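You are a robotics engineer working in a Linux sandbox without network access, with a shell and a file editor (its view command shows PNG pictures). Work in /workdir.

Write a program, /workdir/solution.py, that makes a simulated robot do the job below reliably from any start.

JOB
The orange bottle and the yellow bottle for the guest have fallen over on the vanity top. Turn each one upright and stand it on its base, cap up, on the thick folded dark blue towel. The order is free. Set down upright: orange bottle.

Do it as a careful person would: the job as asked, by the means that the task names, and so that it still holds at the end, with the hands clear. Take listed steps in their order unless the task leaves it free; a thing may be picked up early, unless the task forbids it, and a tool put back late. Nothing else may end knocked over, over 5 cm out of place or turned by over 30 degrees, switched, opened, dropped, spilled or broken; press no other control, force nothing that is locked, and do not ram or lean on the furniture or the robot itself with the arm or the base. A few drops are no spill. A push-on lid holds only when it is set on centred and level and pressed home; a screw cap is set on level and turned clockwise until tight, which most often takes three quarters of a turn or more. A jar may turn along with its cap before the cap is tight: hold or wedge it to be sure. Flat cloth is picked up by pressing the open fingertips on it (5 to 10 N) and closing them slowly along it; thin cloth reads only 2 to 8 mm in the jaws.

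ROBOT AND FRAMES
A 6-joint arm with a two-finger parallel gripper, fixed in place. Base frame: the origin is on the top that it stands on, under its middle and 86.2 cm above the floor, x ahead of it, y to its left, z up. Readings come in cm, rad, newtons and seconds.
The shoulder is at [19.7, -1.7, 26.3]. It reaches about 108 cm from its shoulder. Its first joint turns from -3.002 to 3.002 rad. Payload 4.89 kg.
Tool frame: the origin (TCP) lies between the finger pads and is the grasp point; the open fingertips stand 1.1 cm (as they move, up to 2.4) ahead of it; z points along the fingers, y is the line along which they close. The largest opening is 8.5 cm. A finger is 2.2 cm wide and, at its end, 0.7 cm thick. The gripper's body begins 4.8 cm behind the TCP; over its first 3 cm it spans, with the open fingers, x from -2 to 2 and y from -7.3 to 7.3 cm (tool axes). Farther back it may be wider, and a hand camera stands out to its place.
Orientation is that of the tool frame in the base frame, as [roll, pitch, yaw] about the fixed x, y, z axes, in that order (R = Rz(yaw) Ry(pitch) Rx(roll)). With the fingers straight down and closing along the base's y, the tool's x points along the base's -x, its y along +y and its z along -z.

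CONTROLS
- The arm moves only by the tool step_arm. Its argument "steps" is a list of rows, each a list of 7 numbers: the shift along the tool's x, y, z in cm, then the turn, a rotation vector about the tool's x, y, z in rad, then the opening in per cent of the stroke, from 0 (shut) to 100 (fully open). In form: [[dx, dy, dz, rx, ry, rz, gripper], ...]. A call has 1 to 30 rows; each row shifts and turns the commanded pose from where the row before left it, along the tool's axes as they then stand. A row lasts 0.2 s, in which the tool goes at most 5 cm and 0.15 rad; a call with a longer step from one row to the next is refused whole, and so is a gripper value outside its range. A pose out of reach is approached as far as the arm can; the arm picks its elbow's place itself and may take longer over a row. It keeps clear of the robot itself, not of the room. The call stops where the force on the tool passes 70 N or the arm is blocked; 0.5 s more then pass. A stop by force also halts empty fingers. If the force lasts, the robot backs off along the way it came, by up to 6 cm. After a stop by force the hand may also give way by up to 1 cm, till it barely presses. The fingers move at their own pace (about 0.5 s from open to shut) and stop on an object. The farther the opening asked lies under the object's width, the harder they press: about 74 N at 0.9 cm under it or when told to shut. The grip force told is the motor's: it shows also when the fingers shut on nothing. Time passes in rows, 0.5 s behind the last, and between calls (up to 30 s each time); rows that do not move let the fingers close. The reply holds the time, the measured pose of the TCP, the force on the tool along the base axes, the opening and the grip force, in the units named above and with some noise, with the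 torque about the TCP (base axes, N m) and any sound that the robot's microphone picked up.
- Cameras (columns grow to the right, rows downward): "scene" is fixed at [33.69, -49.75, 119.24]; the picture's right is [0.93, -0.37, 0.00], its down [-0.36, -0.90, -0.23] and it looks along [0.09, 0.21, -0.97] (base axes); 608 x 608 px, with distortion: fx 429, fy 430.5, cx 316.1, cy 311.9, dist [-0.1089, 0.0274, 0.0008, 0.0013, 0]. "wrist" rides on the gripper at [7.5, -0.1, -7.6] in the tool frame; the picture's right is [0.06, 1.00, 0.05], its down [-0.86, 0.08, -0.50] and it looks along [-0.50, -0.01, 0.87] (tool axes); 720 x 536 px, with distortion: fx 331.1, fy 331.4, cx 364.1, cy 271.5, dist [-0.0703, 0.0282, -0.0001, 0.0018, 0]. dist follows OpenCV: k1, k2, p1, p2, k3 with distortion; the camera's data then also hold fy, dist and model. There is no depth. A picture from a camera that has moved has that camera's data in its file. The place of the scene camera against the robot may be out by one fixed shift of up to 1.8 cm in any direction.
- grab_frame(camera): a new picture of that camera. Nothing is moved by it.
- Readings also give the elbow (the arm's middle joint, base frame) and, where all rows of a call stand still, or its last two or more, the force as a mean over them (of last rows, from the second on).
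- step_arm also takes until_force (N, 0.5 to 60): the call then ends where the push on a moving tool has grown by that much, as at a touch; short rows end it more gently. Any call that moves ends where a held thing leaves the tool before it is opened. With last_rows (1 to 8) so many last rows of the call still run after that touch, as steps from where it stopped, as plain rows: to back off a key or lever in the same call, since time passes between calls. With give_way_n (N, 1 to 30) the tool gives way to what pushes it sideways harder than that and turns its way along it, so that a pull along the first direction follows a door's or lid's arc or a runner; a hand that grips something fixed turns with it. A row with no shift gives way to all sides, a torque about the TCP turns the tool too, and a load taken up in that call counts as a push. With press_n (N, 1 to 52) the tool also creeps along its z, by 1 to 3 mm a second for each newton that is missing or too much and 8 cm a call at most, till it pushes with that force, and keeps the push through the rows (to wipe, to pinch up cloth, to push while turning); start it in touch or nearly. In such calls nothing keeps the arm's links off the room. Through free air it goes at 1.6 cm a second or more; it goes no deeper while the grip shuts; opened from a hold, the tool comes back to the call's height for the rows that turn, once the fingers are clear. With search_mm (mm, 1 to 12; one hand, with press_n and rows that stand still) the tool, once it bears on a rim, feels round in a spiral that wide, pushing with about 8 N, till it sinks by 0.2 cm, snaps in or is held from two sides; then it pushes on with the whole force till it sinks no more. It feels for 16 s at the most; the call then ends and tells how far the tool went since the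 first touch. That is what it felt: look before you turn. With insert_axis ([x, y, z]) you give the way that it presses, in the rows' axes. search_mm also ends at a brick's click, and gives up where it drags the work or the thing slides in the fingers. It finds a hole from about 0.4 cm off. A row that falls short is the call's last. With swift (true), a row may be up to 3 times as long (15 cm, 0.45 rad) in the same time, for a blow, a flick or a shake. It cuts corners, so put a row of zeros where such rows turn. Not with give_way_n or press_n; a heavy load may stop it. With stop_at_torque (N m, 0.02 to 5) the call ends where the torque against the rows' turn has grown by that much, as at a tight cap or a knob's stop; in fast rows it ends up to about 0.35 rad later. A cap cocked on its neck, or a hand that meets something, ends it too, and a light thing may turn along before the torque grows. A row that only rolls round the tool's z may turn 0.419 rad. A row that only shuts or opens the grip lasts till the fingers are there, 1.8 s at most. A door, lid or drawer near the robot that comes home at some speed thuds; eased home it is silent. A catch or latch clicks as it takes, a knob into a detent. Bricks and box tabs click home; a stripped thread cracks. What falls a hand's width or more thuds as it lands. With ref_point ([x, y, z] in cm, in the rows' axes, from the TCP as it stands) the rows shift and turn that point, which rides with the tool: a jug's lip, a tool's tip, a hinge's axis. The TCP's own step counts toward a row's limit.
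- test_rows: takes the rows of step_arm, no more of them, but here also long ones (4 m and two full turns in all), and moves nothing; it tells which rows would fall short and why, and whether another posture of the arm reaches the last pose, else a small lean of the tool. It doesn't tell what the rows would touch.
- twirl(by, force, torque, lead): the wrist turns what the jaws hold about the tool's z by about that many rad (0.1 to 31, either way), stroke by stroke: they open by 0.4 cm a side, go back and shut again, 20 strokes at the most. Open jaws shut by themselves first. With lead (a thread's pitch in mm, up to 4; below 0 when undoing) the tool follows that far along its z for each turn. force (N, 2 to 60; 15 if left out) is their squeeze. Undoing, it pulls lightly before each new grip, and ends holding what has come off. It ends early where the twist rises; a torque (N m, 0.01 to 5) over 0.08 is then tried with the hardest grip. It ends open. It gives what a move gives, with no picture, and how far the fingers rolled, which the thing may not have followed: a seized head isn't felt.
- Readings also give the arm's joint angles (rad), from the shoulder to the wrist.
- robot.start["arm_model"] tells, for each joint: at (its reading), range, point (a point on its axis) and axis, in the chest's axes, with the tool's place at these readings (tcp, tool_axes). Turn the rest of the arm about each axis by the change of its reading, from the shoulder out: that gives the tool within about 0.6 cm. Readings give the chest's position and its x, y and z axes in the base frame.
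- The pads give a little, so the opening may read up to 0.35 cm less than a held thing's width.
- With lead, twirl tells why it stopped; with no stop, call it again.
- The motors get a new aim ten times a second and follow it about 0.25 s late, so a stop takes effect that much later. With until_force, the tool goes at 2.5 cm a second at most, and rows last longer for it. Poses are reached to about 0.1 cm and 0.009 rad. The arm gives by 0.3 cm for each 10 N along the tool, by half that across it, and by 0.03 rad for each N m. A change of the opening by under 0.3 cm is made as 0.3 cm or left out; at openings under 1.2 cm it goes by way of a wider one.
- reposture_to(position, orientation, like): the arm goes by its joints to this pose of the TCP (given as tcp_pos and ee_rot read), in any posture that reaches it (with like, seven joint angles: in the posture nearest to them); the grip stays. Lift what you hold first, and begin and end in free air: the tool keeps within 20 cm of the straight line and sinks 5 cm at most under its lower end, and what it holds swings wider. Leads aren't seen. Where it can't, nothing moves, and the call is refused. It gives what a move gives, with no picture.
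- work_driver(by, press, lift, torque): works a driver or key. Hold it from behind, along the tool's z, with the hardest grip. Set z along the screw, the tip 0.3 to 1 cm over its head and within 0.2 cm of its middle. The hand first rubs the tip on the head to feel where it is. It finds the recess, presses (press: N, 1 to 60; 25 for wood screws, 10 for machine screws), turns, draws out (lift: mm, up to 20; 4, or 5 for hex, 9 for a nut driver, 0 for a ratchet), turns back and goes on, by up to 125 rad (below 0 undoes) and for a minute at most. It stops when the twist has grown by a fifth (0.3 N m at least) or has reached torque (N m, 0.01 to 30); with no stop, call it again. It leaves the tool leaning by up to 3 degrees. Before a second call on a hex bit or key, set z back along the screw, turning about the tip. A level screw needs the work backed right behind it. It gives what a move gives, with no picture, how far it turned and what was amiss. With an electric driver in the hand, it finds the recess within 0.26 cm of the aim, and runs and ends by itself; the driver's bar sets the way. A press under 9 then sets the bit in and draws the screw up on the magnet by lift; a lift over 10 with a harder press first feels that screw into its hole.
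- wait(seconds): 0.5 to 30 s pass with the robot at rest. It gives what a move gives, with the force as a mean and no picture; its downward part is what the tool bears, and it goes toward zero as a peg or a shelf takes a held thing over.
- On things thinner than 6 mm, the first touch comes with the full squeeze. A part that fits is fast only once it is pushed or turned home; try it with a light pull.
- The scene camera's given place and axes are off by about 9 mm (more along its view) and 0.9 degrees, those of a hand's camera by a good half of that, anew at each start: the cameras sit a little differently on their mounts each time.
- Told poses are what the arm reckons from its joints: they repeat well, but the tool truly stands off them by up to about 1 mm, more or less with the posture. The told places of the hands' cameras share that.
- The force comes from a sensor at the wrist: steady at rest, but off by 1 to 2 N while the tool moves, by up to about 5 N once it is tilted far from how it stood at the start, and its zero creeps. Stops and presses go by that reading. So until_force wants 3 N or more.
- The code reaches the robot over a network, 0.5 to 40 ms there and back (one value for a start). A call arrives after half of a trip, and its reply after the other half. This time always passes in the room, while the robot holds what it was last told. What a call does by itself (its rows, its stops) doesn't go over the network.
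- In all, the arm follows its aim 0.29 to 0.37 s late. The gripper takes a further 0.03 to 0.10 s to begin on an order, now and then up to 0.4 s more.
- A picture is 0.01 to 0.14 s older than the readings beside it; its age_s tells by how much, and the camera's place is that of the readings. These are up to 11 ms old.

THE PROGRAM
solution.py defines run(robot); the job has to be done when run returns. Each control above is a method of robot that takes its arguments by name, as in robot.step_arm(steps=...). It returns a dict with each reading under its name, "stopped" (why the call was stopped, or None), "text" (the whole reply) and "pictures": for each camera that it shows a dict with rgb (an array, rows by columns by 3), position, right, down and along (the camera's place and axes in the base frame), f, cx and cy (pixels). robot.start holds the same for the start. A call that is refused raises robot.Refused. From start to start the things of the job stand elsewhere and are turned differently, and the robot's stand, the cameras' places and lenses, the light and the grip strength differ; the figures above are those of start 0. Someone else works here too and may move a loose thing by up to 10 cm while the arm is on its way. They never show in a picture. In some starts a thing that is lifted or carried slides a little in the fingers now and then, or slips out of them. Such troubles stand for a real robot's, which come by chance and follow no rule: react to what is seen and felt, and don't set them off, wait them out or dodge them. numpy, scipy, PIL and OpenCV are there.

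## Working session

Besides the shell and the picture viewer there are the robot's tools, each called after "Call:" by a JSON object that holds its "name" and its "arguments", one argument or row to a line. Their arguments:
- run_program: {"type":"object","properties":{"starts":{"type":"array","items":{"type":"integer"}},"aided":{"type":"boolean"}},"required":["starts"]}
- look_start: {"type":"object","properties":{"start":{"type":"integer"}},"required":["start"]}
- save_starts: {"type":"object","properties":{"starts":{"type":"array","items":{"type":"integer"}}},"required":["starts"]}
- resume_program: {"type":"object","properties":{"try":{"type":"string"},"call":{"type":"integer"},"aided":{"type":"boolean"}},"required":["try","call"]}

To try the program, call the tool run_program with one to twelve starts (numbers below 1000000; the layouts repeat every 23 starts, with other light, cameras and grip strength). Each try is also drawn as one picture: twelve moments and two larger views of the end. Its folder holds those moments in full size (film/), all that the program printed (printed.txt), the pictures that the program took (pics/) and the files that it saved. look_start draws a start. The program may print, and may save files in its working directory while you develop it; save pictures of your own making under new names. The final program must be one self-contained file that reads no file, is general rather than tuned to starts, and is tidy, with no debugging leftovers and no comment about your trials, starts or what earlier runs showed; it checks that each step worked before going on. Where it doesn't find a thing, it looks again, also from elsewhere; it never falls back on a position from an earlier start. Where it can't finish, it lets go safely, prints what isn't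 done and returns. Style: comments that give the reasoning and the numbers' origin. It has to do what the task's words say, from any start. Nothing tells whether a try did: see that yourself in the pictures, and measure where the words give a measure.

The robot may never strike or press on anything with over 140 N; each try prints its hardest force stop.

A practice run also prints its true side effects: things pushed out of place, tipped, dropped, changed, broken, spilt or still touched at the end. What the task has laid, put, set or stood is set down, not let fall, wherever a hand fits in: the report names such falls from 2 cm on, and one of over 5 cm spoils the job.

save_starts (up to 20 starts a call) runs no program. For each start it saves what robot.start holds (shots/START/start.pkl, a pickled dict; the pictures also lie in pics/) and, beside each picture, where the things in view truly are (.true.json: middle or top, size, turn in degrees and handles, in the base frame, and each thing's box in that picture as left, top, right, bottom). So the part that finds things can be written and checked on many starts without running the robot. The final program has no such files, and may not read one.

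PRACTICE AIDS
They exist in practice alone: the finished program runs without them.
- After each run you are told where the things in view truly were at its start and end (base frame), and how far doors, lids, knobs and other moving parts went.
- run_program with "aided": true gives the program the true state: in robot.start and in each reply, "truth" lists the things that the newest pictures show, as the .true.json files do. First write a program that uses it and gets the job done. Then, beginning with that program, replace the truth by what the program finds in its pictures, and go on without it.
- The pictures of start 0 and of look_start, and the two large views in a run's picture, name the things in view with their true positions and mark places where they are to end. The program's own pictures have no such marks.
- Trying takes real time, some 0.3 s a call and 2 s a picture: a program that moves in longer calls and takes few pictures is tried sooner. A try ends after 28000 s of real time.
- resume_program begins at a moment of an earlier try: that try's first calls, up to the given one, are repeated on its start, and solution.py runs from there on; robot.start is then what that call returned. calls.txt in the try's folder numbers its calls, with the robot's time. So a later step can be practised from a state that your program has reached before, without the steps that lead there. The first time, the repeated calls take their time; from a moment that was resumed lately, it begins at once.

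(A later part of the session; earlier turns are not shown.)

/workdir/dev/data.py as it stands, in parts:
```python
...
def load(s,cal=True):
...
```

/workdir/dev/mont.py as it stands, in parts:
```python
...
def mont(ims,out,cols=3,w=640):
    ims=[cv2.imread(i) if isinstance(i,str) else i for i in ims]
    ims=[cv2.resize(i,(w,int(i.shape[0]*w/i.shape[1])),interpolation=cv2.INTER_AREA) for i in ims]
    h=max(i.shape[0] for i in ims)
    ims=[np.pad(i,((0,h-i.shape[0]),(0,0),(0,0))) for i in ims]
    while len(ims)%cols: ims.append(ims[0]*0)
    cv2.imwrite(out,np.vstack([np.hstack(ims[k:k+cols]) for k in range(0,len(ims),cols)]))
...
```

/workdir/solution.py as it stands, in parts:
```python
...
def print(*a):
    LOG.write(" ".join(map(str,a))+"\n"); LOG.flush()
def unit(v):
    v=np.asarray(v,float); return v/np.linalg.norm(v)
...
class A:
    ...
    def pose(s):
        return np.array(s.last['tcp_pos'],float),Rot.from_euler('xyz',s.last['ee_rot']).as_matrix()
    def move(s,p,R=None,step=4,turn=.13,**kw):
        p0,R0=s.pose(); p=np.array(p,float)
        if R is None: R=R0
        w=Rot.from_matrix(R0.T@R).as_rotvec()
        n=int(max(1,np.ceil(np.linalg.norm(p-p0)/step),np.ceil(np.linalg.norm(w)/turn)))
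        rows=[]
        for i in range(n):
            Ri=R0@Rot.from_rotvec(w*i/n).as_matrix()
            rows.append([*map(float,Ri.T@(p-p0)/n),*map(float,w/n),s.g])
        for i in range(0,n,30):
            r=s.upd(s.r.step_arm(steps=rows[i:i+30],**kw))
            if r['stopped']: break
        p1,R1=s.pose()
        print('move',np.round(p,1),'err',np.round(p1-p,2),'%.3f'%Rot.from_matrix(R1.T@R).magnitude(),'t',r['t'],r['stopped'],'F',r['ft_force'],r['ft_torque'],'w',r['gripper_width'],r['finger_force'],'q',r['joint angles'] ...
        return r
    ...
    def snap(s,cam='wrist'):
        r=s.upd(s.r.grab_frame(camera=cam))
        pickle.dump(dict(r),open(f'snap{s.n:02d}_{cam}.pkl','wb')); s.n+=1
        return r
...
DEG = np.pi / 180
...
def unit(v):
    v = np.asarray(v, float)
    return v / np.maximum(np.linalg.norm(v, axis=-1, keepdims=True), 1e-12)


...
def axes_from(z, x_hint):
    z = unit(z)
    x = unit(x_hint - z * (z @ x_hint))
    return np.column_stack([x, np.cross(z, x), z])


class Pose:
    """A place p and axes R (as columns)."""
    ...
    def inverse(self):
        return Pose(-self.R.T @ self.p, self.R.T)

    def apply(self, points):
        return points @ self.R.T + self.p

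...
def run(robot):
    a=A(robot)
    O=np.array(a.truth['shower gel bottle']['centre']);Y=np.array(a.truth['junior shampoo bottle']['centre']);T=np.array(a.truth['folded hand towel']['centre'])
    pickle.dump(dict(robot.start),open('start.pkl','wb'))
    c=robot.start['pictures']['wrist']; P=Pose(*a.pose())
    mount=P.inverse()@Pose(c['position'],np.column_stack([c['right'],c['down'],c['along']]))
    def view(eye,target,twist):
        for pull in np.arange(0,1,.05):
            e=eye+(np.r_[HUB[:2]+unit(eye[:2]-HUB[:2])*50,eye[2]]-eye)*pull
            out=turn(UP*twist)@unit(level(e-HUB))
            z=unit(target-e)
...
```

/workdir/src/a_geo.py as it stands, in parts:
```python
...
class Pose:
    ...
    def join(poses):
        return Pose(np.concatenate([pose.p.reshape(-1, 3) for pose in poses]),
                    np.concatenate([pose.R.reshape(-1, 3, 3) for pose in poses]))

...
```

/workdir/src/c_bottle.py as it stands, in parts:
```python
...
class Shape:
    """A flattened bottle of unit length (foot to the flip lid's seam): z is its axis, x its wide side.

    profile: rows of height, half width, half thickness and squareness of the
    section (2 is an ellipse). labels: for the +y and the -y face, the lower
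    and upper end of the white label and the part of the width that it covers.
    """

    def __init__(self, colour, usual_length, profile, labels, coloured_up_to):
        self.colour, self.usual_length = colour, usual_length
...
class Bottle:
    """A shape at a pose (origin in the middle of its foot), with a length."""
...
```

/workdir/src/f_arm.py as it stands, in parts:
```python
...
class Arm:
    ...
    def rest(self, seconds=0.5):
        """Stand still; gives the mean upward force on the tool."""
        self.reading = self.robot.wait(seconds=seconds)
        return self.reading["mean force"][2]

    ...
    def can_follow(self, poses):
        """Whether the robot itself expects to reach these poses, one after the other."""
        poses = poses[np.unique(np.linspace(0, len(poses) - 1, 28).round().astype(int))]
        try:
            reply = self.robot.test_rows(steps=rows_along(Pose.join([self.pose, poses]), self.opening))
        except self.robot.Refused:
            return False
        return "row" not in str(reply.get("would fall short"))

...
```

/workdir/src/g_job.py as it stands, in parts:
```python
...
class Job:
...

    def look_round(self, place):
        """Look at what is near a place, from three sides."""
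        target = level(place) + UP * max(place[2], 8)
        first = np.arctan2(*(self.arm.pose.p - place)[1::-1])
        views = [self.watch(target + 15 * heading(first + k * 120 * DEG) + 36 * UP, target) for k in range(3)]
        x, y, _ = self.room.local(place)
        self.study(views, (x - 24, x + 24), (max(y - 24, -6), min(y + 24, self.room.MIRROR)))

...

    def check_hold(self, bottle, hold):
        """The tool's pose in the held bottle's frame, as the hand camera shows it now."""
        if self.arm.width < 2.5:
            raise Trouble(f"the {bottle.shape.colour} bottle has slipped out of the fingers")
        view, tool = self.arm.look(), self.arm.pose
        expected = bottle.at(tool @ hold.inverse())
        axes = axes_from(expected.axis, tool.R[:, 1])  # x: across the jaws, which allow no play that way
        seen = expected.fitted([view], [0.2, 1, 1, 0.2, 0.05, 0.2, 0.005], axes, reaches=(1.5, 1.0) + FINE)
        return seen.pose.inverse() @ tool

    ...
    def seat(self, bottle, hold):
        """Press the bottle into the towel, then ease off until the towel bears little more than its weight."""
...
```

```bash
cd /workdir && cat > dev/hook.py <<'E'


# ======================= DEV HOOK =======================
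import pickle, time, traceback, functools
_LOG=open('log.txt','w'); _T={}; _N=[0]; _S={'t':0,'calls':0}
np.set_printoptions(precision=2,suppress=True,linewidth=200)
def log(*a):
    _LOG.write('%6.1f '%_S['t']+' '.join('%.2f'%x if isinstance(x,(float,np.floating)) else str(x) for x in a)+'\n');_LOG.flush()
def _true(shape):
    name='shower gel bottle' if shape.colour=='orange' else 'junior shampoo bottle'
    if name not in _T or name+' flip lid' not in _T: return None
    b=_T[name];l=_T[name+' flip lid'];c=np.array(b['centre']);z=unit(np.array(l['centre'])-c)
    if b['_n']!=l['_n']: return None
    return Bottle(shape,Pose(c-z*b['size'][2]/2,axes_from(z,np.array(l['axis']))),b['size'][2])
def _bd(b):
    if b is None: return 'None'
    s='%s mid%s ax%s lean %.1f L %.1f'%(b.shape.colour,b.middle,b.axis,b.lean/DEG,b.length);t=_true(b.shape)
    if t: s+=' | err%s ax%s truelean %.1f L %.1f'%(b.middle-t.middle,(b.axis-t.axis)/DEG,t.lean/DEG,t.length)
    else:
        t=_T.get('shower gel bottle' if b.shape.colour=='orange' else 'junior shampoo bottle')
        if t: s+=' | err%s truetilt %s'%(b.middle-t['centre'],t.get('tilt'))
    return s
def _hd(hold,b): return 'tilt%.1f h%.3f s%.2f cam%+.0f'%(np.degrees(np.arcsin(-hold.R[2,2])),hold.p[2]/b.length,-hold.p[:2]@unit(hold.R[:2,2]),np.sign(hold.R[2,0]))
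class _Robot:
    def __init__(s,r): s.r=r;s.start=r.start;s.Refused=r.Refused;s.last=r.start
    def __getattr__(s,name):
        def f(**kw):
            r=getattr(s.r,name)(**kw);_S['calls']+=1
            if 't' in r: _S['t']=r['t']
            if 'tcp_pos' in r: s.last=r
            if name=='grab_frame':
                for t in r.get('truth') or []: _T[t['name']]=dict(t,_n=_N[0])
                pickle.dump(dict(r,reading={k:v for k,v in s.last.items() if k not in('pictures','truth')}),open('snap%03d.pkl'%_N[0],'wb'));log('    snap',_N[0],kw['camera']);_N[0]+=1
            elif name=='test_rows': log('    test',r.get('would fall short'),'|',r['text'][:60])
            else: log('    #%d'%_S['calls'],name,len(kw.get('steps',[])),{k:v for k,v in kw.items() if k!='steps'} or '',r['tcp_pos'],'F',r.get('mean force',r['ft_force']),'w',r['gripper_width'],r['finger_force'],'q',np.array(r['joint angles'])[[0,1,3,4,5,6]],r['stopped'] or '',*[(k,r[k]) for k in r if 'sound' in k or 'hear' in k])
            return r
        return f
def _wrap(cls,name,after):
    f=getattr(cls,name)
    def g(self,*a,**k):
        t0=time.process_time()
        try: r=f(self,*a,**k)
        except Exception as e:
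            log('!!',name,repr(e));raise
        log(name,'(%.1fs)'%(time.process_time()-t0),*after(self,r,*a));return r
    setattr(cls,name,g)
def _state(j):
    r=j.room;tw=r.towel
    pickle.dump(dict(seat=(j.arm.seat.p,j.arm.seat.R),vanity=(r.vanity.p,r.vanity.R),side=r.side,camera=(r.camera.p,r.camera.R),table=r.table,towel=tw and (tw.pose.p,tw.pose.R,tw.half,tw.blue),bottles=[(b.pose.p,b.pose.R,b.length) if b else None for b in map(r.bottles.get,SHAPES)],P=_S.get('P')),open('room%03d.pkl'%_N[0],'wb'))
    return ['table',r.table,'towel',tw and (tw.pose.p,2*tw.half),_T.get('folded hand towel',{}).get('centre'),*['\n         '+_bd(r.bottles.get(s)) for s in SHAPES]]
_wrap(Room,'map',lambda s,r,P:_S.update(P=P) or [])
_wrap(Job,'survey',lambda j,r,*a:_state(j));_wrap(Job,'look_round',lambda j,r,*a:_state(j))
_wrap(Job,'choose',lambda j,r,b,*a:['cost',r[0].cost,_hd(r[0].hold,b),'w',r[0].width,'uv',j.room.towel.pose.inverse().apply(r[1].p)[:2],'yaw',np.degrees(np.arctan2(*(j.room.towel.pose.R.T@r[1].R[:,0])[1::-1]))])
_wrap(Job,'confirm',lambda j,r,*a:[_bd(r)])
_wrap(Job,'check_hold',lambda j,r,b,h:[_hd(h,b),'->',_hd(r,b),_bd(b.at(j.arm.pose@r.inverse()))])
_wrap(Job,'let_go',lambda j,r,*a:[_bd(r)])
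_run=run
def run(robot):
    try: _run(_Robot(robot))
    except Exception: log(traceback.format_exc());print(traceback.format_exc()[-300:])
E
cat > build.sh <<'E'
#!/bin/bash
cd /workdir; if [ "$1" = final ]; then cat src/*.py > solution.py; else cat src/*.py dev/hook.py $2 > solution.py; fi; python -m py_compile solution.py
E
chmod +x build.sh; ./build.sh
```

```text
(no output)
```

Call:
{"name": "run_program", "arguments": {
  "starts": [6,8,9,15],
  "aided": true
}}

```text
start 6: the program ran to its end; ended at 133 s after 78 calls; force stops 0; side effects: spare shampoo tipped; shower gel on the floor; folded hand towel was pushed out of place; shower gel was dropped, not set down; picture: runs/010_start6/film.png
truly, at the start (base frame, cm): shower gel bottle middle [65.2, 4.6, 1.5], turned 89.0 degrees; folded hand towel middle [41.7, 2.7, 1.9]; junior shampoo bottle middle [107.8, 19.6, 17.7], turned 176.0 degrees; shower gel bottle flip lid middle [55.6, 4.8, 1.5], turned to 0.0 degrees (shut 0.0, open 150.0); face cloth middle [49.8, 31.9, -0.4], its own corners [[65.5, 45.5, 0.5], [36.6, 47.8, -0.3], [34.6, 18.5, -0.4], [63.6, 17.1, -0.2]], 100% lying open; measuring jug middle [22.6, 26.8, 6.8], turned -15.0 degrees
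truly, at the end (base frame, cm): shower gel bottle middle [55.7, -29.0, -87.2], turned -76.0 degrees; folded hand towel middle [36.8, 1.6, 1.6]; junior shampoo bottle middle [67.9, -7.9, 1.6], turned -25.0 degrees; junior shampoo bottle flip lid middle [63.4, -17.5, 1.5], turned to -0.0 degrees (shut 0.0, open 150.0); scrubbing brush middle [85.5, 10.5, 3.6], turned -94.0 degrees; face cloth middle [49.8, 31.9, -0.4], its own corners [[65.5, 45.5, 0.5], [36.6, 47.8, -0.3], [34.6, 18.5, -0.4], [63.6, 17.1, -0.2]], 100% lying open
truly, parts that move: shower gel bottle flip lid turns from 0 (shut) to 150 (open) degrees: 0 at the start, 0 to 0 on the way, -0 at the end; junior shampoo bottle flip lid turns from 0 (shut) to 150 (open) degrees: -0 at the start, -0 to -0 on the way, -0 at the end; right mirror door turns from 0 (shut) to 105 (open) degrees: 0 at the start, 0 to 0 on the way, 0 at the end; hair dryer switch slides from 0 (shut) to 19 (open) mm: -0 at the start, -0 to -0 on the way, -0 at the end; toothbrush button slides from 0 (shut) to 2 (open) mm: -0 at the start, -0 to -0 on the way, -0 at the end
^^^
  File "solution.py", line 1152, in go
    raise Trouble(f"the hand ended {distance:.1f} cm short of its goal ({stopped or 'not stopped'})")
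<run_path>.Trouble: the hand ended 13.6 cm short of its goal (stopped in row 28: the held thing left the tool; the commanded pose is now the measured one)

start 8: the program ran to its end; ended at 137 s after 81 calls; force stops 0; side effects: spare shampoo is still touched; spare shampoo lid is still touched; shower gel was dropped, not set down; picture: runs/010_start8/film.png
truly, at the start (base frame, cm): shower gel bottle middle [54.1, 23.2, 1.8], turned -101.0 degrees; folded hand towel middle [45.7, 4.9, 1.8]; junior shampoo bottle middle [89.7, 30.2, 17.6], turned -175.0 degrees; box of gauze pads middle [82.0, -1.7, 4.6], turned 65.0 degrees
truly, at the end (base frame, cm): shower gel bottle middle [61.2, 15.6, 1.5], turned -39.0 degrees; folded hand towel middle [43.6, 4.9, 1.6]; junior shampoo bottle middle [41.9, 4.6, 13.8], turned -109.0 degrees; junior shampoo bottle flip lid middle [40.9, 5.1, 24.5], turned to 0.3 degrees (shut 0.0, open 150.0); face cloth middle [32.2, 32.5, -0.3], its own corners [[45.0, 48.0, 0.3], [17.2, 45.6, -0.2], [19.8, 17.3, -0.4], [47.8, 20.6, -0.2]], 100% lying open; shower gel bottle flip lid middle [67.3, 23.1, 1.5], turned to 0.0 degrees (shut 0.0, open 150.0); box of bandages middle [53.7, 38.7, 4.6], turned 87.0 degrees; measuring jug middle [7.6, 25.0, 6.6], turned 63.0 degrees; scrubbing brush middle [75.8, 19.2, 3.5], turned -79.0 degrees
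truly, parts that move: junior shampoo bottle flip lid turns from 0 (shut) to 150 (open) degrees: -0 at the start, -0 to 0.3 on the way, 0.3 at the end; hair dryer switch slides from 0 (shut) to 18 (open) mm: -0 at the start, -0 to -0 on the way, -0 at the end; right mirror door turns from 0 (shut) to 105 (open) degrees: 0 at the start, 0 to 0 on the way, 0 at the end; shower gel bottle flip lid turns from 0 (shut) to 150 (open) degrees: 0 at the start, 0 to 0.1 on the way, 0 at the end; toothbrush button slides from 0 (shut) to 2 (open) mm: -0 at the start, -0 to -0 on the way, -0 at the end
304, in carry
    self.travel((stand @ hold).shifted(HOVER * UP), bottle, hold)
    ~~~~~~~~~~~^^^^^^^^^^^^^^^^^^^^^^^^^^^^^^^^^^^^^^^^^^^^^^^^^^
  File "solution.py", line 1176, in travel
    raise Trouble("there is no clear way for the hand")
<run_path>.Trouble: there is no clear way for the hand

start 9: the program ran to its end; ended at 113 s after 68 calls; force stops 0; side effects: folded hand towel was pushed out of place; shower gel was dropped, not set down; picture: runs/010_start9/film.png
truly, at the start (base frame, cm): shower gel bottle middle [65.3, 10.3, 2.7], turned -90.0 degrees; folded hand towel middle [39.7, -1.8, 1.7]; junior shampoo bottle middle [102.9, 21.3, 17.9], turned 177.0 degrees; face cloth middle [44.0, 32.5, -0.5], its own corners [[59.4, 46.4, -0.7], [30.5, 48.2, -0.4], [28.9, 18.6, -0.6], [58.3, 17.8, -0.4]], 100% lying open; bath salts lid middle [43.8, 54.8, 7.5], turned 176.0 degrees; measuring jug middle [18.6, 29.4, 6.7], turned 60.0 degrees; shower gel bottle flip lid middle [55.5, 10.7, 2.7], turned to 0.0 degrees (shut 0.0, open 150.0); bath salts jar middle [43.8, 54.8, 3.6], turned 176.0 degrees; left mirror door middle [31.7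, 51.2, 66.7], turned to 0.0 degrees (shut 0.0, open 105.0); teaspoon middle [55.3, 55.1, -0.1], turned -123.0 degrees; lid middle [27.2, 55.4, 4.1], turned 23.0 degrees; wide-tooth comb middle [65.4, 46.3, -0.3], turned 179.0 degrees; body butter jar middle [27.2, 55.4, 1.7], turned 23.0 degrees
truly, at the end (base frame, cm): shower gel bottle middle [54.0, 6.3, 3.4], turned -74.0 degrees; folded hand towel middle [44.8, 3.0, 1.3]; junior shampoo bottle middle [102.9, 21.3, 17.9], turned 177.0 degrees; junior shampoo bottle flip lid middle [102.9, 21.3, 28.9], turned to -0.0 degrees (shut 0.0, open 150.0); cream cleanser flip lid middle [92.6, 37.6, 21.0], turned to -0.0 degrees (shut 0.0, open 150.0); cream cleanser middle [92.6, 37.6, 9.8], turned -122.0 degrees; hair dryer middle [100.1, 28.1, 2.2], turned 177.0 degrees; hair dryer switch middle [104.7, 29.9, 4.0], slid to -0.0 (shut 0.0, open 1.9); toilet roll middle [78.7, 28.9, 4.2], turned -63.0 degrees; scrubbing brush middle [80.6, 11.6, 3.5], turned -93.0 degrees; toilet roll middle [90.6, -0.4, 4.2], turned 62.0 degrees; hair dryer cord middle [121.1, 14.2, -0.1]; tissue middle [85.9, 51.1, 2.7], its own corners [[95.5, 56.5, 2.1], [76.1, 56.2, 2.1], [76.2, 52.3, 6.1], [95.5, 52.7, 6.1]], 55% lying open; brush head middle [125.3, 48.1, 19.8], turned 177.0 degrees; box middle [85.9, 51.6, 1.7], turned -179.0 degrees; toothbrush button middle [125.2, 46.9, 11.0], slid to -0.0 (shut 0.0, open 0.2)
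truly, parts that move: shower gel bottle flip lid turns from 0 (shut) to 150 (open) degrees: 0 at the start, 0 to 0 on the way, -0 at the end; left mirror door turns from 0 (shut) to 105 (open) degrees: 0 at the start, 0 to 0 on the way, 0 at the end; junior shampoo bottle flip lid turns from 0 (shut) to 150 (open) degrees: -0 at the start, -0 to -0 on the way, -0 at the end; cream cleanser flip lid turns from 0 (shut) to 150 (open) degrees: -0 at the start, -0 to -0 on the way, -0 at the end; right mirror door turns from 0 (shut) to 105 (open) degrees: 0 at the start, 0 to 0 on the way, 0 at the end; hair dryer switch slides from 0 (shut) to 19 (open) mm: -0 at the start, -0 to -0 on the way, -0 at the end; toothbrush button slides from 0 (shut) to 2 (open) mm: -0 at the start, -0 to -0 on the way, -0 at the end

    seen = self.confirm(bottle)
  File "solution.py", line 1410, in g
    try: r=f(self,*a,**k)
           ~^^^^^^^^^^^^^
  File "solution.py", line 1263, in confirm
    raise Trouble(f"the {bottle.shape.colour} bottle is not where it was")
<run_path>.Trouble: the yellow bottle is not where it was

start 15: the program ran to its end; ended at 78 s after 50 calls; force stops 0; side effects: shower gel is still touched; picture: runs/010_start15/film.png
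truly, at the start (base frame, cm): shower gel bottle middle [53.4, -17.2, 2.2], turned 91.0 degrees; folded hand towel middle [84.8, -0.7, 2.6]; junior shampoo bottle middle [14.7, -26.2, 18.7], turned 1.0 degrees; junior shampoo bottle flip lid middle [14.7, -26.3, 29.4], turned to -0.0 degrees (shut 0.0, open 150.0); scrubbing brush middle [36.9, -14.7, 4.5], turned 91.0 degrees; shower gel bottle flip lid middle [63.0, -17.0, 2.3], turned to 0.0 degrees (shut 0.0, open 150.0); bath salts lid middle [41.4, 5.1, 8.6], turned 51.0 degrees; wide-tooth comb middle [55.0, -49.3, 0.4], turned 1.0 degrees; hair dryer middle [18.1, -33.1, 3.2], turned 1.0 degrees; right mirror door middle [49.4, -52.5, 69.6], turned to 0.0 degrees (shut 0.0, open 105.0); bath salts jar middle [41.4, 5.1, 4.5], turned 51.0 degrees; tissue middle [34.3, -55.7, 3.6], its own corners [[24.8, -61.9, 3.0], [44.7, -60.2, 3.0], [44.4, -56.2, 7.0], [24.5, -57.9, 7.1]], 55% lying open
truly, at the end (base frame, cm): shower gel bottle middle [89.9, -0.2, 17.7], turned 141.0 degrees; folded hand towel middle [85.3, -0.6, 2.6]; junior shampoo bottle middle [14.7, -26.2, 18.7], turned 1.0 degrees; shower gel bottle flip lid middle [88.7, -3.1, 26.8], turned to -0.0 degrees (shut 0.0, open 150.0); measuring jug middle [100.9, -26.3, 7.8], turned -118.0 degrees; top left vanity drawer middle [72.3, -19.3, -12.7], slid to 0.0 (shut 0.0, open 66.0); sponge middle [119.8, -20.8, 1.7]; face cloth middle [76.0, -33.6, 0.3], its own corners [[61.0, -49.6, 0.5], [91.1, -48.8, 0.4], [90.6, -18.2, 0.3], [60.3, -19.4, 0.5]], 100% lying open
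truly, parts that move: junior shampoo bottle flip lid turns from 0 (shut) to 150 (open) degrees: -0 at the start, -0 to -0 on the way, -0 at the end; shower gel bottle flip lid turns from 0 (shut) to 150 (open) degrees: 0 at the start, 0 to 0 on the way, -0 at the end; right mirror door turns from 0 (shut) to 105 (open) degrees: 0 at the start, 0 to 0 on the way, 0 at the end; left mirror door turns from 0 (shut) to 105 (open) degrees: 0 at the start, 0 to 0 on the way, 0 at the end; top left vanity drawer slides from 0 (shut) to 660 (open) mm: 0 at the start, 0 to 0 on the way, 0 at the end; second left vanity drawer slides from 0 (shut) to 660 (open) mm: 0 at the start, 0 to 0 on the way, 0 at the end; hair dryer switch slides from 0 (shut) to 19 (open) mm: -0 at the start, -0 to -0 on the way, -0 at the end
304, in carry
    self.travel((stand @ hold).shifted(HOVER * UP), bottle, hold)
    ~~~~~~~~~~~^^^^^^^^^^^^^^^^^^^^^^^^^^^^^^^^^^^^^^^^^^^^^^^^^^
  File "solution.py", line 1176, in travel
    raise Trouble("there is no clear way for the hand")
<run_path>.Trouble: there is no clear way for the hand
```

```bash
cd /workdir && sed -n '/^ *[0-9.]* survey/,$p' runs/010_start6/log.txt | cut -c1-230 | head -62
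```

```text
  36.5 survey (14.1s) table -0.62 towel (array([41.82,  2.58,  4.88]), array([22.95, 17.11])) [41.7, 2.7, 1.9] 
         orange mid[65.11  4.59  1.51] ax[-1.    0.01 -0.04] lean 92.2 L 17.8 | err[-0.09 -0.01  0.01] truetilt 90 
         yellow mid[107.78  19.56  17.85] ax[-0.01 -0.    1.  ] lean 0.5 L 20.2 | err[-0.02 -0.04  0.15] truetilt 0
  36.5     test None | every row is in reach
  36.5 choose (3.3s) cost 0.02 tilt0.0 h0.400 s0.30 cam+1 w 6.31 uv [4.5 2. ] yaw -15.31
  56.1     #34 step_arm 14  [66.74, 4.69, 10.05] F [-0.6, -0.2, 0.1] w 8.53 0.10 q [-0.15  0.54  1.86  2.44  1.56 -0.14] 
  57.1     #35 wait 0 {'seconds': 0.5} [66.71, 4.71, 10.04] F [-0.53, -0.08, 0.15] w 8.53 0.10 q [-0.15  0.54  1.86  2.44  1.56 -0.14] 
  57.1     snap 12 wrist
  57.1 confirm (0.1s) orange mid[65.15  4.57  1.52] ax[-1.    0.01 -0.02] lean 91.3 L 17.8 | err[-0.05 -0.03  0.02] ax[ 0.01 -0.36 -1.34] truelean 90.0 L 18.2
  61.3     #37 step_arm 17 {'until_force': 7} [66.96, 4.53, 1.87] F [-0.1, 0.2, 0.1] w 8.53 0.00 q [-0.15  0.7   1.87  2.61  1.57 -0.13] 
  62.9     #38 step_arm 3  [66.94, 4.53, 1.88] F [-0.13, -0.21, 0.37] w 6.47 40.90 q [-0.15  0.7   1.87  2.61  1.57 -0.13] 
  65.0     #39 step_arm 7  [66.93, 4.54, 5.86] F [-0.2, 0.1, -5.2] w 6.47 40.70 q [-0.15  0.62  1.87  2.53  1.57 -0.13] 
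  66.0     #40 wait 0 {'seconds': 0.5} [66.92, 4.54, 5.84] F [-0.13, 0.15, -5.2] w 6.47 40.70 q [-0.15  0.62  1.87  2.53  1.57 -0.13] 
  66.0     snap 13 wrist
  66.0 check_hold (0.1s) tilt0.0 h0.400 s0.30 cam+1 -> tilt1.2 h0.403 s0.31 cam+1 orange mid[65.19  4.46  5.5 ] ax[-1.    0.02 -0.02] lean 91.2 L 17.8 | err[-0.01 -0.14  0.1 ] ax[ 0.02  0.54 -1.2 ] truelean 90.0 L 18.2
  72.8     #42 step_arm 30  [38.1, 1.07, 13.86] F [-1.0, 1.6, -3.9] w 6.45 39.30 q [-1.16  0.55  2.4   1.39  0.83 -0.04] 
  73.8     #43 step_arm 2  [37.15, 0.95, 14.16] F [-0.7, 1.3, -3.9] w 6.45 39.90 q [-1.22  0.51  2.46  1.44  0.84  0.02] 
  74.8     #44 wait 0 {'seconds': 0.5} [37.15, 0.95, 14.16] F [-0.85, 1.27, -3.72] w 6.45 39.70 q [-1.22  0.51  2.46  1.44  0.84  0.02] 
  74.8     snap 14 wrist
  74.8 check_hold (0.1s) tilt1.2 h0.403 s0.31 cam+1 -> tilt12.8 h0.415 s1.96 cam+1 orange mid[37.74  2.45 16.03] ax[-0.07 -0.19  0.98] lean 11.5 L 17.8 | err[0.34 0.75 0.13] ax[ -5.01 -13.75  -1.06] truelean 3.2 L 18.2
  76.8     #46 step_arm 6  [36.22, -0.54, 14.25] F [-0.9, 1.4, -3.6] w 6.45 40.10 q [-1.31  0.3   2.57  1.59  0.87  0.18] 
  77.8     #47 wait 0 {'seconds': 0.5} [36.24, -0.54, 14.25] F [-1.05, 1.32, -3.85] w 6.45 39.70 q [-1.3   0.3   2.57  1.59  0.87  0.18] 
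  77.8     snap 15 wrist
  77.8 check_hold (0.1s) tilt12.8 h0.415 s1.96 cam+1 -> tilt1.8 h0.398 s1.02 cam+1 orange mid[36.72  0.73 15.83] ax[0.1  0.17 0.98] lean 11.0 L 17.8 | err[0.02 0.23 0.03] ax[-0.43 -3.5   0.75] truelean 14.4 L 18.2
  79.8     #49 step_arm 6  [36.76, 0.28, 13.99] F [-1.3, 1.0, -3.5] w 6.45 40.10 q [-1.27  0.5   2.49  1.46  0.84  0.01] 
  80.8     #50 wait 0 {'seconds': 0.5} [36.75, 0.29, 13.99] F [-1.24, 1.25, -3.46] w 6.45 40.30 q [-1.27  0.5   2.49  1.46  0.84  0.01] 
  80.8     snap 16 wrist
  80.8 check_hold (0.1s) tilt1.8 h0.398 s1.02 cam+1 -> tilt-3.0 h0.393 s0.47 cam+1 orange mid[36.9   0.91 15.85] ax[0.02 0.08 1.  ] lean 5.0 L 17.8 | err[-0.1  -0.09  0.05] ax[ 0.83  0.62 -0.06] truelean 4.3 L 18.2
  82.6     #52 step_arm 5  [37.02, 0.88, 13.84] F [-1.2, 1.0, -3.8] w 6.45 39.60 q [-1.22  0.6   2.42  1.38  0.85 -0.06] 
  83.6     #53 wait 0 {'seconds': 0.5} [37.02, 0.88, 13.84] F [-1.16, 0.98, -3.84] w 6.45 40.30 q [-1.22  0.6   2.42  1.38  0.85 -0.06] 
  83.6     snap 17 wrist
  83.6 check_hold (0.1s) tilt-3.0 h0.393 s0.47 cam+1 -> tilt-3.2 h0.393 s0.45 cam+1 orange mid[37.08  1.34 15.74] ax[-0.  0.  1.] lean 0.2 L 17.8 | err[-0.12 -0.16  0.04] ax[1.14 1.39 0.02] truelean 1.7 L 18.2
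  84.8     #55 wait 0 {'seconds': 0.5} [37.02, 0.88, 13.84] F [-1.15, 0.95, -3.85] w 6.45 39.60 q [-1.22  0.6   2.42  1.38  0.85 -0.06] 
  86.6     #56 step_arm 6 {'until_force': 8} [36.93, 0.9, 10.96] F [-1.1, 1.1, -2.0] w 6.45 40.10 q [-1.22  0.7   2.41  1.47  0.85 -0.06] 
  90.8     #57 step_arm 24 {'until_force': 20.0} [36.99, 0.93, 8.71] F [-1.5, 0.6, 10.4] w 6.45 39.90 q [-1.22  0.79  2.39  1.52  0.85 -0.07] stopped in row 18: the force on the tool changed by as much as was asked; the commanded 
  92.3     #58 wait 0 {'seconds': 1.0} [36.94, 0.87, 8.73] F [-1.42, 0.93, 10.7] w 6.45 40.10 q [-1.22  0.78  2.39  1.52  0.85 -0.06] 
  93.3     #59 step_arm 2  [36.92, 0.89, 8.94] F [-1.7, 1.3, 5.1] w 6.45 39.70 q [-1.22  0.77  2.4   1.52  0.85 -0.06] 
  94.3     #60 wait 0 {'seconds': 0.5} [36.92, 0.89, 8.94] F [-1.41, 1.3, 5.06] w 6.45 40.20 q [-1.22  0.77  2.4   1.52  0.85 -0.06] 
  95.2     #61 step_arm 1  [36.95, 0.87, 9.1] F [-1.4, 1.4, 2.8] w 6.45 40.10 q [-1.22  0.77  2.4   1.52  0.85 -0.06] 
  96.2     #62 wait 0 {'seconds': 0.5} [36.95, 0.87, 9.1] F [-1.47, 1.44, 2.76] w 6.45 40.10 q [-1.22  0.77  2.4   1.52  0.85 -0.06] 
  98.0     #63 step_arm 3  [36.94, 0.85, 9.1] F [-1.64, 1.07, -0.2] w 7.20 0.10 q [-1.22  0.77  2.4   1.51  0.85 -0.06] 
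  99.5     #64 step_arm 3  [36.93, 0.84, 9.07] F [-1.73, 0.94, -0.79] w 8.53 0.00 q [-1.22  0.77  2.39  1.51  0.85 -0.07] 
 101.5     #65 wait 0 {'seconds': 1.5} [36.93, 0.84, 9.07] F [-1.71, 1.01, -0.77] w 8.53 0.10 q [-1.22  0.77  2.39  1.51  0.85 -0.07] 
 101.5     snap 18 wrist
 101.5 let_go (0.1s) orange mid[37.22  0.68 11.16] ax[0.01 0.23 0.97] lean 13.2 L 17.8 | err[1.92 2.38 0.46] ax[14.64 37.39  5.92] truelean 29.5 L 18.2
 104.2     #67 step_arm 10  [34.04, -6.59, 10.08] F [-0.8, 2.1, -1.9] w 8.53 0.10 q [-1.38  0.74  2.29  1.39  1.01 -0.05] 
 105.5     #68 step_arm 3  [34.04, -6.59, 10.07] F [-0.77, 2.18, -2.08] w 8.53 0.20 q [-1.38  0.74  2.29  1.39  1.01 -0.05] 
 105.5     test None | every row is in reach
 105.5 choose (4.2s) cost 0.02 tilt40.0 h0.680 s0.30 cam-1 w 4.45 uv [-6.  0.] yaw -123.31
 116.4     #70 step_arm 30  [101.36, 19.73, 26.23] F [0.5, 0.1, 1.6] w 8.53 0.00 q [0.09 1.   0.98 2.85 1.65 0.06]  ('heard', 'thud, thud')
 117.4     #71 wait 0 {'seconds': 0.5} [101.37, 19.71, 26.23] F [0.64, -0.08, 1.54] w 8.53 0.10 q [0.09 1.   0.98 2.85 1.65 0.06] 
 117.4     snap 19 wrist
 117.4 confirm (0.1s) yellow mid[107.97  19.56  17.91] ax[ 0.01 -0.    1.  ] lean 0.7 L 20.2 | err[ 0.17 -0.04  0.21] ax[ 0.65 -0.82 -0.  ] truelean 0.5 L 20.2
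 122.0     #73 step_arm 19 {'until_force': 7} [107.68, 19.62, 21.56] F [0.1, 0.2, 1.4] w 8.53 0.10 q [0.07 1.24 0.62 2.74 1.61 0.04] 
 123.6     #74 step_arm 3  [107.69, 19.6, 21.61] F [0.14, 0.02, 1.92] w 4.60 39.60 q [0.07 1.24 0.62 2.74 1.61 0.04] 
 126.2     #75 step_arm 7  [107.67, 19.58, 25.52] F [0.2, 0.0, -4.3] w 4.53 40.40 q [0.07 1.19 0.6  2.68 1.61 0.04] 
 127.3     #76 wait 0 {'seconds': 0.5} [107.67, 19.59, 25.52] F [0.11, 0.24, -4.4] w 4.53 40.60 q [0.07 1.19 0.6  2.68 1.61 0.04] 
 127.3     snap 20 wrist
 127.3 check_hold (0.1s) tilt40.0 h0.680 s0.30 cam-1 -> tilt49.2 h0.639 s-0.45 cam-1 yellow mid[107.71  19.51  22.68] ax[-0.17  0.04  0.98] lean 10.2 L 20.2 | err[0.21 0.01 3.58] ax[-9.89  0.32 -0.87] truelean 2.1 L 20.2
 133.5     #78 step_arm 30  [60.33, 3.86, 23.44] F [0.8, -0.2, -0.7] w 0.00 22.30 q [0.02 0.38 1.69 1.81 2.03 2.04] stopped in row 28: the held thing left the tool; the commanded pose is now the measured one
 133.5 Traceback (most recent call last):
  File "solution.py", line 1427, in run
```

View /workdir/runs/010_start6/film.png

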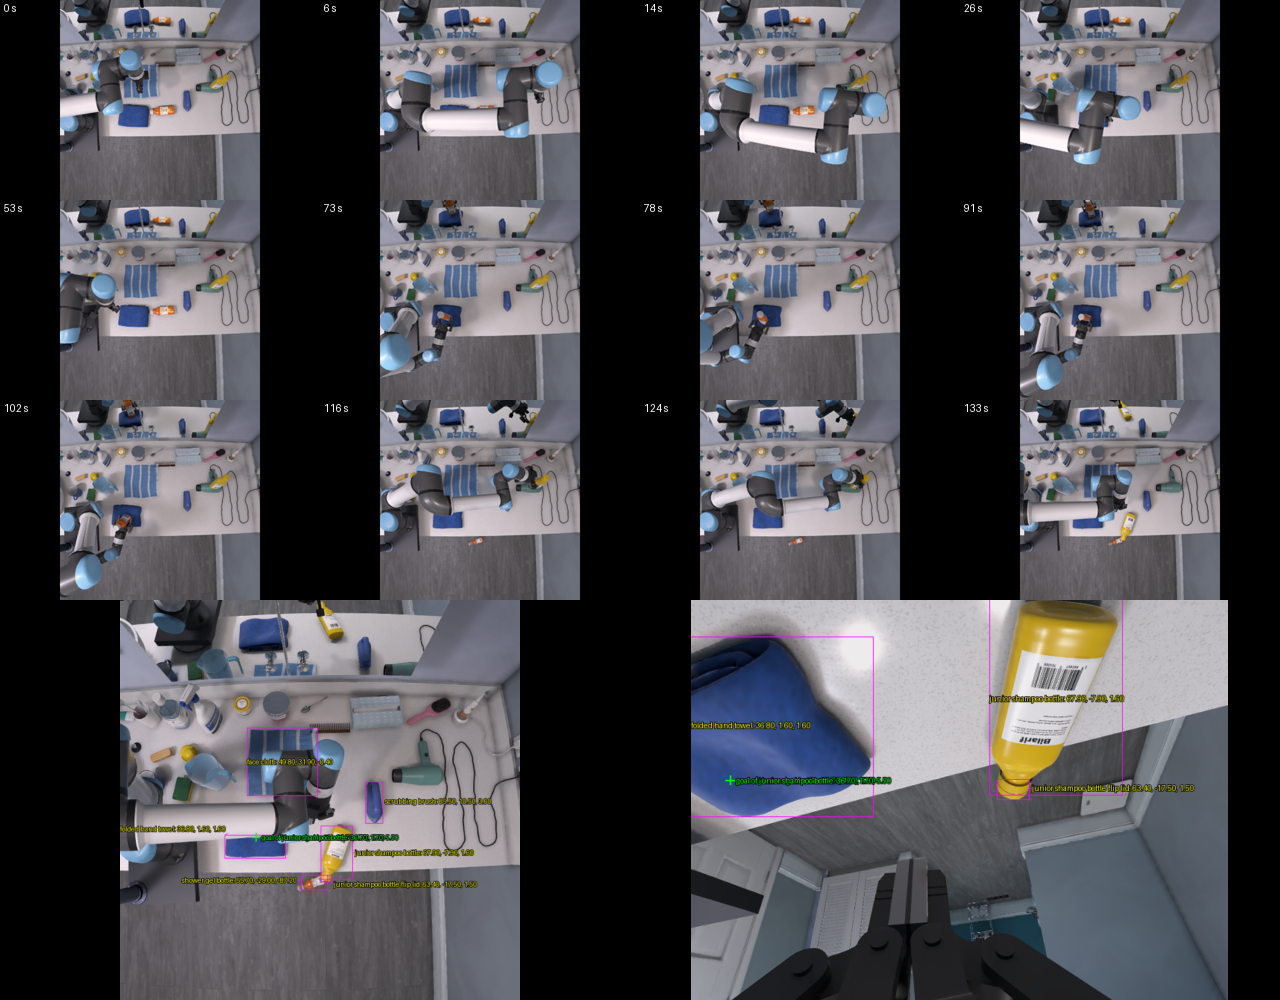

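```bash
cd /workdir && for s in 8 9 15; do echo == $s; sed -n '/^ *[0-9.]* survey/,$p' runs/010_start$s/log.txt | grep -v "snap\|test" | grep "choose\|check_hold\|let_go\|confirm\|until_force': 20\|seconds': 1.0" | sed 's/ q \[.*//; s/mid\[[^]]*\] ax\[[^]]*\]//' | cut -c1-200; done
cat > dev/sn.py <<'E'
import sys,pickle,cv2
sys.path.insert(0,'/workdir/dev');from mont import mont
ims=[]
for a in sys.argv[3:]:
    d,ns=a.split(':')
    for n in ns.split(','):
        r=pickle.load(open(f'/workdir/runs/{d}/snap{int(n):03d}.pkl','rb'));im=list(r['pictures'].values())[0]['rgb'][:,:,::-1].copy()
        cv2.putText(im,f'{d} {n}',(5,25),0,.8,(0,255,0),2);ims.append(im)
mont(ims,'/workdir/tmp/a.png',int(sys.argv[1]),int(sys.argv[2]))
E
python dev/sn.py 4 420 010_start6:13,14,18,20 010_start8:13,14,18,20 010_start9:13,14,15,16
```

```text
== 8
  34.1 choose (4.0s) cost 0.54 tilt40.0 h0.400 s0.30 cam-1 w 6.32 uv [4.5 0. ] yaw 111.96
  54.9 confirm (0.1s) orange  lean 89.9 L 17.8 | err[-0.17 -0.15  0.09] ax[-0.05 -0.18 -1.12] truelean 88.8 L 18.3
  63.5 check_hold (0.1s) tilt40.0 h0.401 s0.30 cam-1 -> tilt43.5 h0.409 s0.24 cam-1 orange  lean 87.9 L 17.8 | err[-0.13 -0.08  0.36] ax[0.12 0.45 0.89] truelean 88.8 L 18.3
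  79.3 check_hold (0.1s) tilt43.5 h0.409 s0.24 cam-1 -> tilt44.8 h0.439 s0.80 cam-1 orange  lean 1.5 L 17.8 | err[-0.22 -0.16 -0.37] ax[ 2.09  0.94 -0.01] truelean 0.8 L 18.3
  81.8 check_hold (0.1s) tilt44.8 h0.439 s0.80 cam-1 -> tilt42.9 h0.432 s0.86 cam-1 orange  lean 1.8 L 17.8 | err[-0.29 -0.25 -0.31] ax[0.34 0.12 0.01] truelean 2.1 L 18.3
  89.3     #52 step_arm 24 {'until_force': 20.0} [50.86, 6.86, 9.4] F [-0.4, 0.6, 6.7] w 6.53 46.10
  90.8     #53 wait 0 {'seconds': 1.0} [50.72, 6.78, 9.43] F [-0.25, 0.64, 6.17] w 6.53 46.40
 101.8 let_go (0.1s) orange  lean 6.0 L 17.8 | err[-0.25  0.03 -0.28] ax[-0.21  1.16  0.14] truelean 7.2 L 18.3
 105.9 choose (2.2s) cost 0.43 tilt20.0 h0.740 s0.30 cam-1 w 4.12 uv [-4.5  0. ] yaw -128.04
 115.1 confirm (0.1s) yellow  lean 2.7 L 20.1 | err[-0.21 -0.03  0.28] ax[ 3.22  0.2  -0.06] truelean 0.5 L 20.3
 124.3 check_hold (0.1s) tilt20.0 h0.739 s0.30 cam-1 -> tilt13.2 h0.812 s0.20 cam-1 yellow  lean 6.6 L 20.1 | err[-1.18 -0.52  2.93] ax[ 7.13 -0.97 -0.37] truelean 1.2 L 20.3
 134.4 check_hold (0.1s) tilt13.2 h0.812 s0.20 cam-1 -> tilt24.3 h0.818 s-0.96 cam-1 yellow  lean 11.6 L 20.1 | err[-0.43 -1.96  2.6 ] ax[ 5.49 -3.5  -0.4 ] truelean 9.4 L 20.3
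 137.4 check_hold (0.1s) tilt24.3 h0.818 s-0.96 cam-1 -> tilt5.7 h0.902 s1.37 cam-1 yellow  lean 18.4 L 20.1 | err[-0.43 -1.69  1.2 ] ax[ 9.45 14.93 -2.61] truelean 6.0 L 20.3
== 9
  35.3 choose (3.6s) cost 0.02 tilt15.0 h0.400 s0.30 cam+1 w 4.03 uv [4.5 0. ] yaw -106.20
  56.2 confirm (0.1s) orange  lean 94.2 L 18.3 | err[ 0.13  0.   -0.33] ax[ 0.11 -1.29 -4.15] truelean 90.0 L 18.7
  65.2 check_hold (0.1s) tilt15.0 h0.404 s0.30 cam+1 -> tilt18.5 h0.419 s0.43 cam+1 orange  lean 88.3 L 18.3 | err[ 0.32 -0.15  0.07] ax[0.02 0.03 2.3 ] truelean 90.6 L 18.7
  72.1 check_hold (0.1s) tilt18.5 h0.419 s0.43 cam+1 -> tilt15.5 h0.407 s-0.31 cam+1 orange  lean 3.0 L 18.3 | err[ 0.42  0.56 -0.14] ax[-0.66 -0.67 -0.04] truelean 2.1 L 18.7
  74.9 check_hold (0.1s) tilt15.5 h0.407 s-0.31 cam+1 -> tilt11.2 h0.423 s-0.97 cam+1 orange  lean 4.3 L 18.3 | err[ 0.78  0.95 -0.4 ] ax[-3.13 -4.03 -0.15] truelean 0.8 L 18.7
  77.5 check_hold (0.1s) tilt11.2 h0.423 s-0.97 cam+1 -> tilt11.3 h0.422 s-0.91 cam+1 orange  lean 0.4 L 18.3 | err[ 0.79  0.88 -0.49] ax[-3.18 -4.29  0.25] truelean 5.4 L 18.7
  86.0     #53 step_arm 24 {'until_force': 20.0} [34.71, -1.24, 8.63] F [1.4, 0.3, 9.8] w 4.15 65.30
  87.6     #54 wait 0 {'seconds': 1.0} [34.71, -1.24, 8.63] F [1.22, 0.35, 9.86] w 4.15 65.60
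  96.9 let_go (0.1s) orange  lean 12.8 L 18.3 | err[ 0.17 -0.12 -0.08] ax[ 1.66  5.83 -0.8 ] truelean 8.5 L 18.7
 101.4 choose (4.7s) cost 0.04 tilt35.0 h0.740 s0.30 cam-1 w 4.25 uv [-6. -0.] yaw 49.80
 112.6 !! confirm Trouble('the yellow bottle is not where it was')
    seen = self.confirm(bottle)
  File "solution.py", line 1263, in confirm
== 15
  35.3 choose (3.7s) cost 0.10 tilt20.0 h0.400 s0.70 cam+1 w 6.27 uv [-4.5 -2. ] yaw 153.83
  58.2 confirm (0.1s) orange  lean 91.0 L 17.7 | err[-0.12 -0.03  0.01] ax[-0.01 -0.02 -1.62] truelean 89.4 L 18.2
  67.0 check_hold (0.1s) tilt20.0 h0.400 s0.70 cam+1 -> tilt19.3 h0.399 s0.57 cam+1 orange  lean 92.7 L 17.7 | err[-0.22  0.05  0.01] ax[-0.05 -0.48 -2.68] truelean 90.0 L 18.2
  73.3 check_hold (0.1s) tilt19.3 h0.399 s0.57 cam+1 -> tilt4.9 h0.446 s-0.38 cam+1 orange  lean 15.7 L 17.7 | err[-0.68 -0.32 -0.95] ax[ 9.14 15.78 -2.07] truelean 3.0 L 18.2
  77.7 check_hold (0.1s) tilt4.9 h0.446 s-0.38 cam+1 -> tilt0.9 h0.457 s-1.17 cam+1 orange  lean 3.9 L 17.7 | err[-1.08 -0.66 -1.22] ax[10.36 19.49  3.  ] truelean 19.0 L 18.2
```

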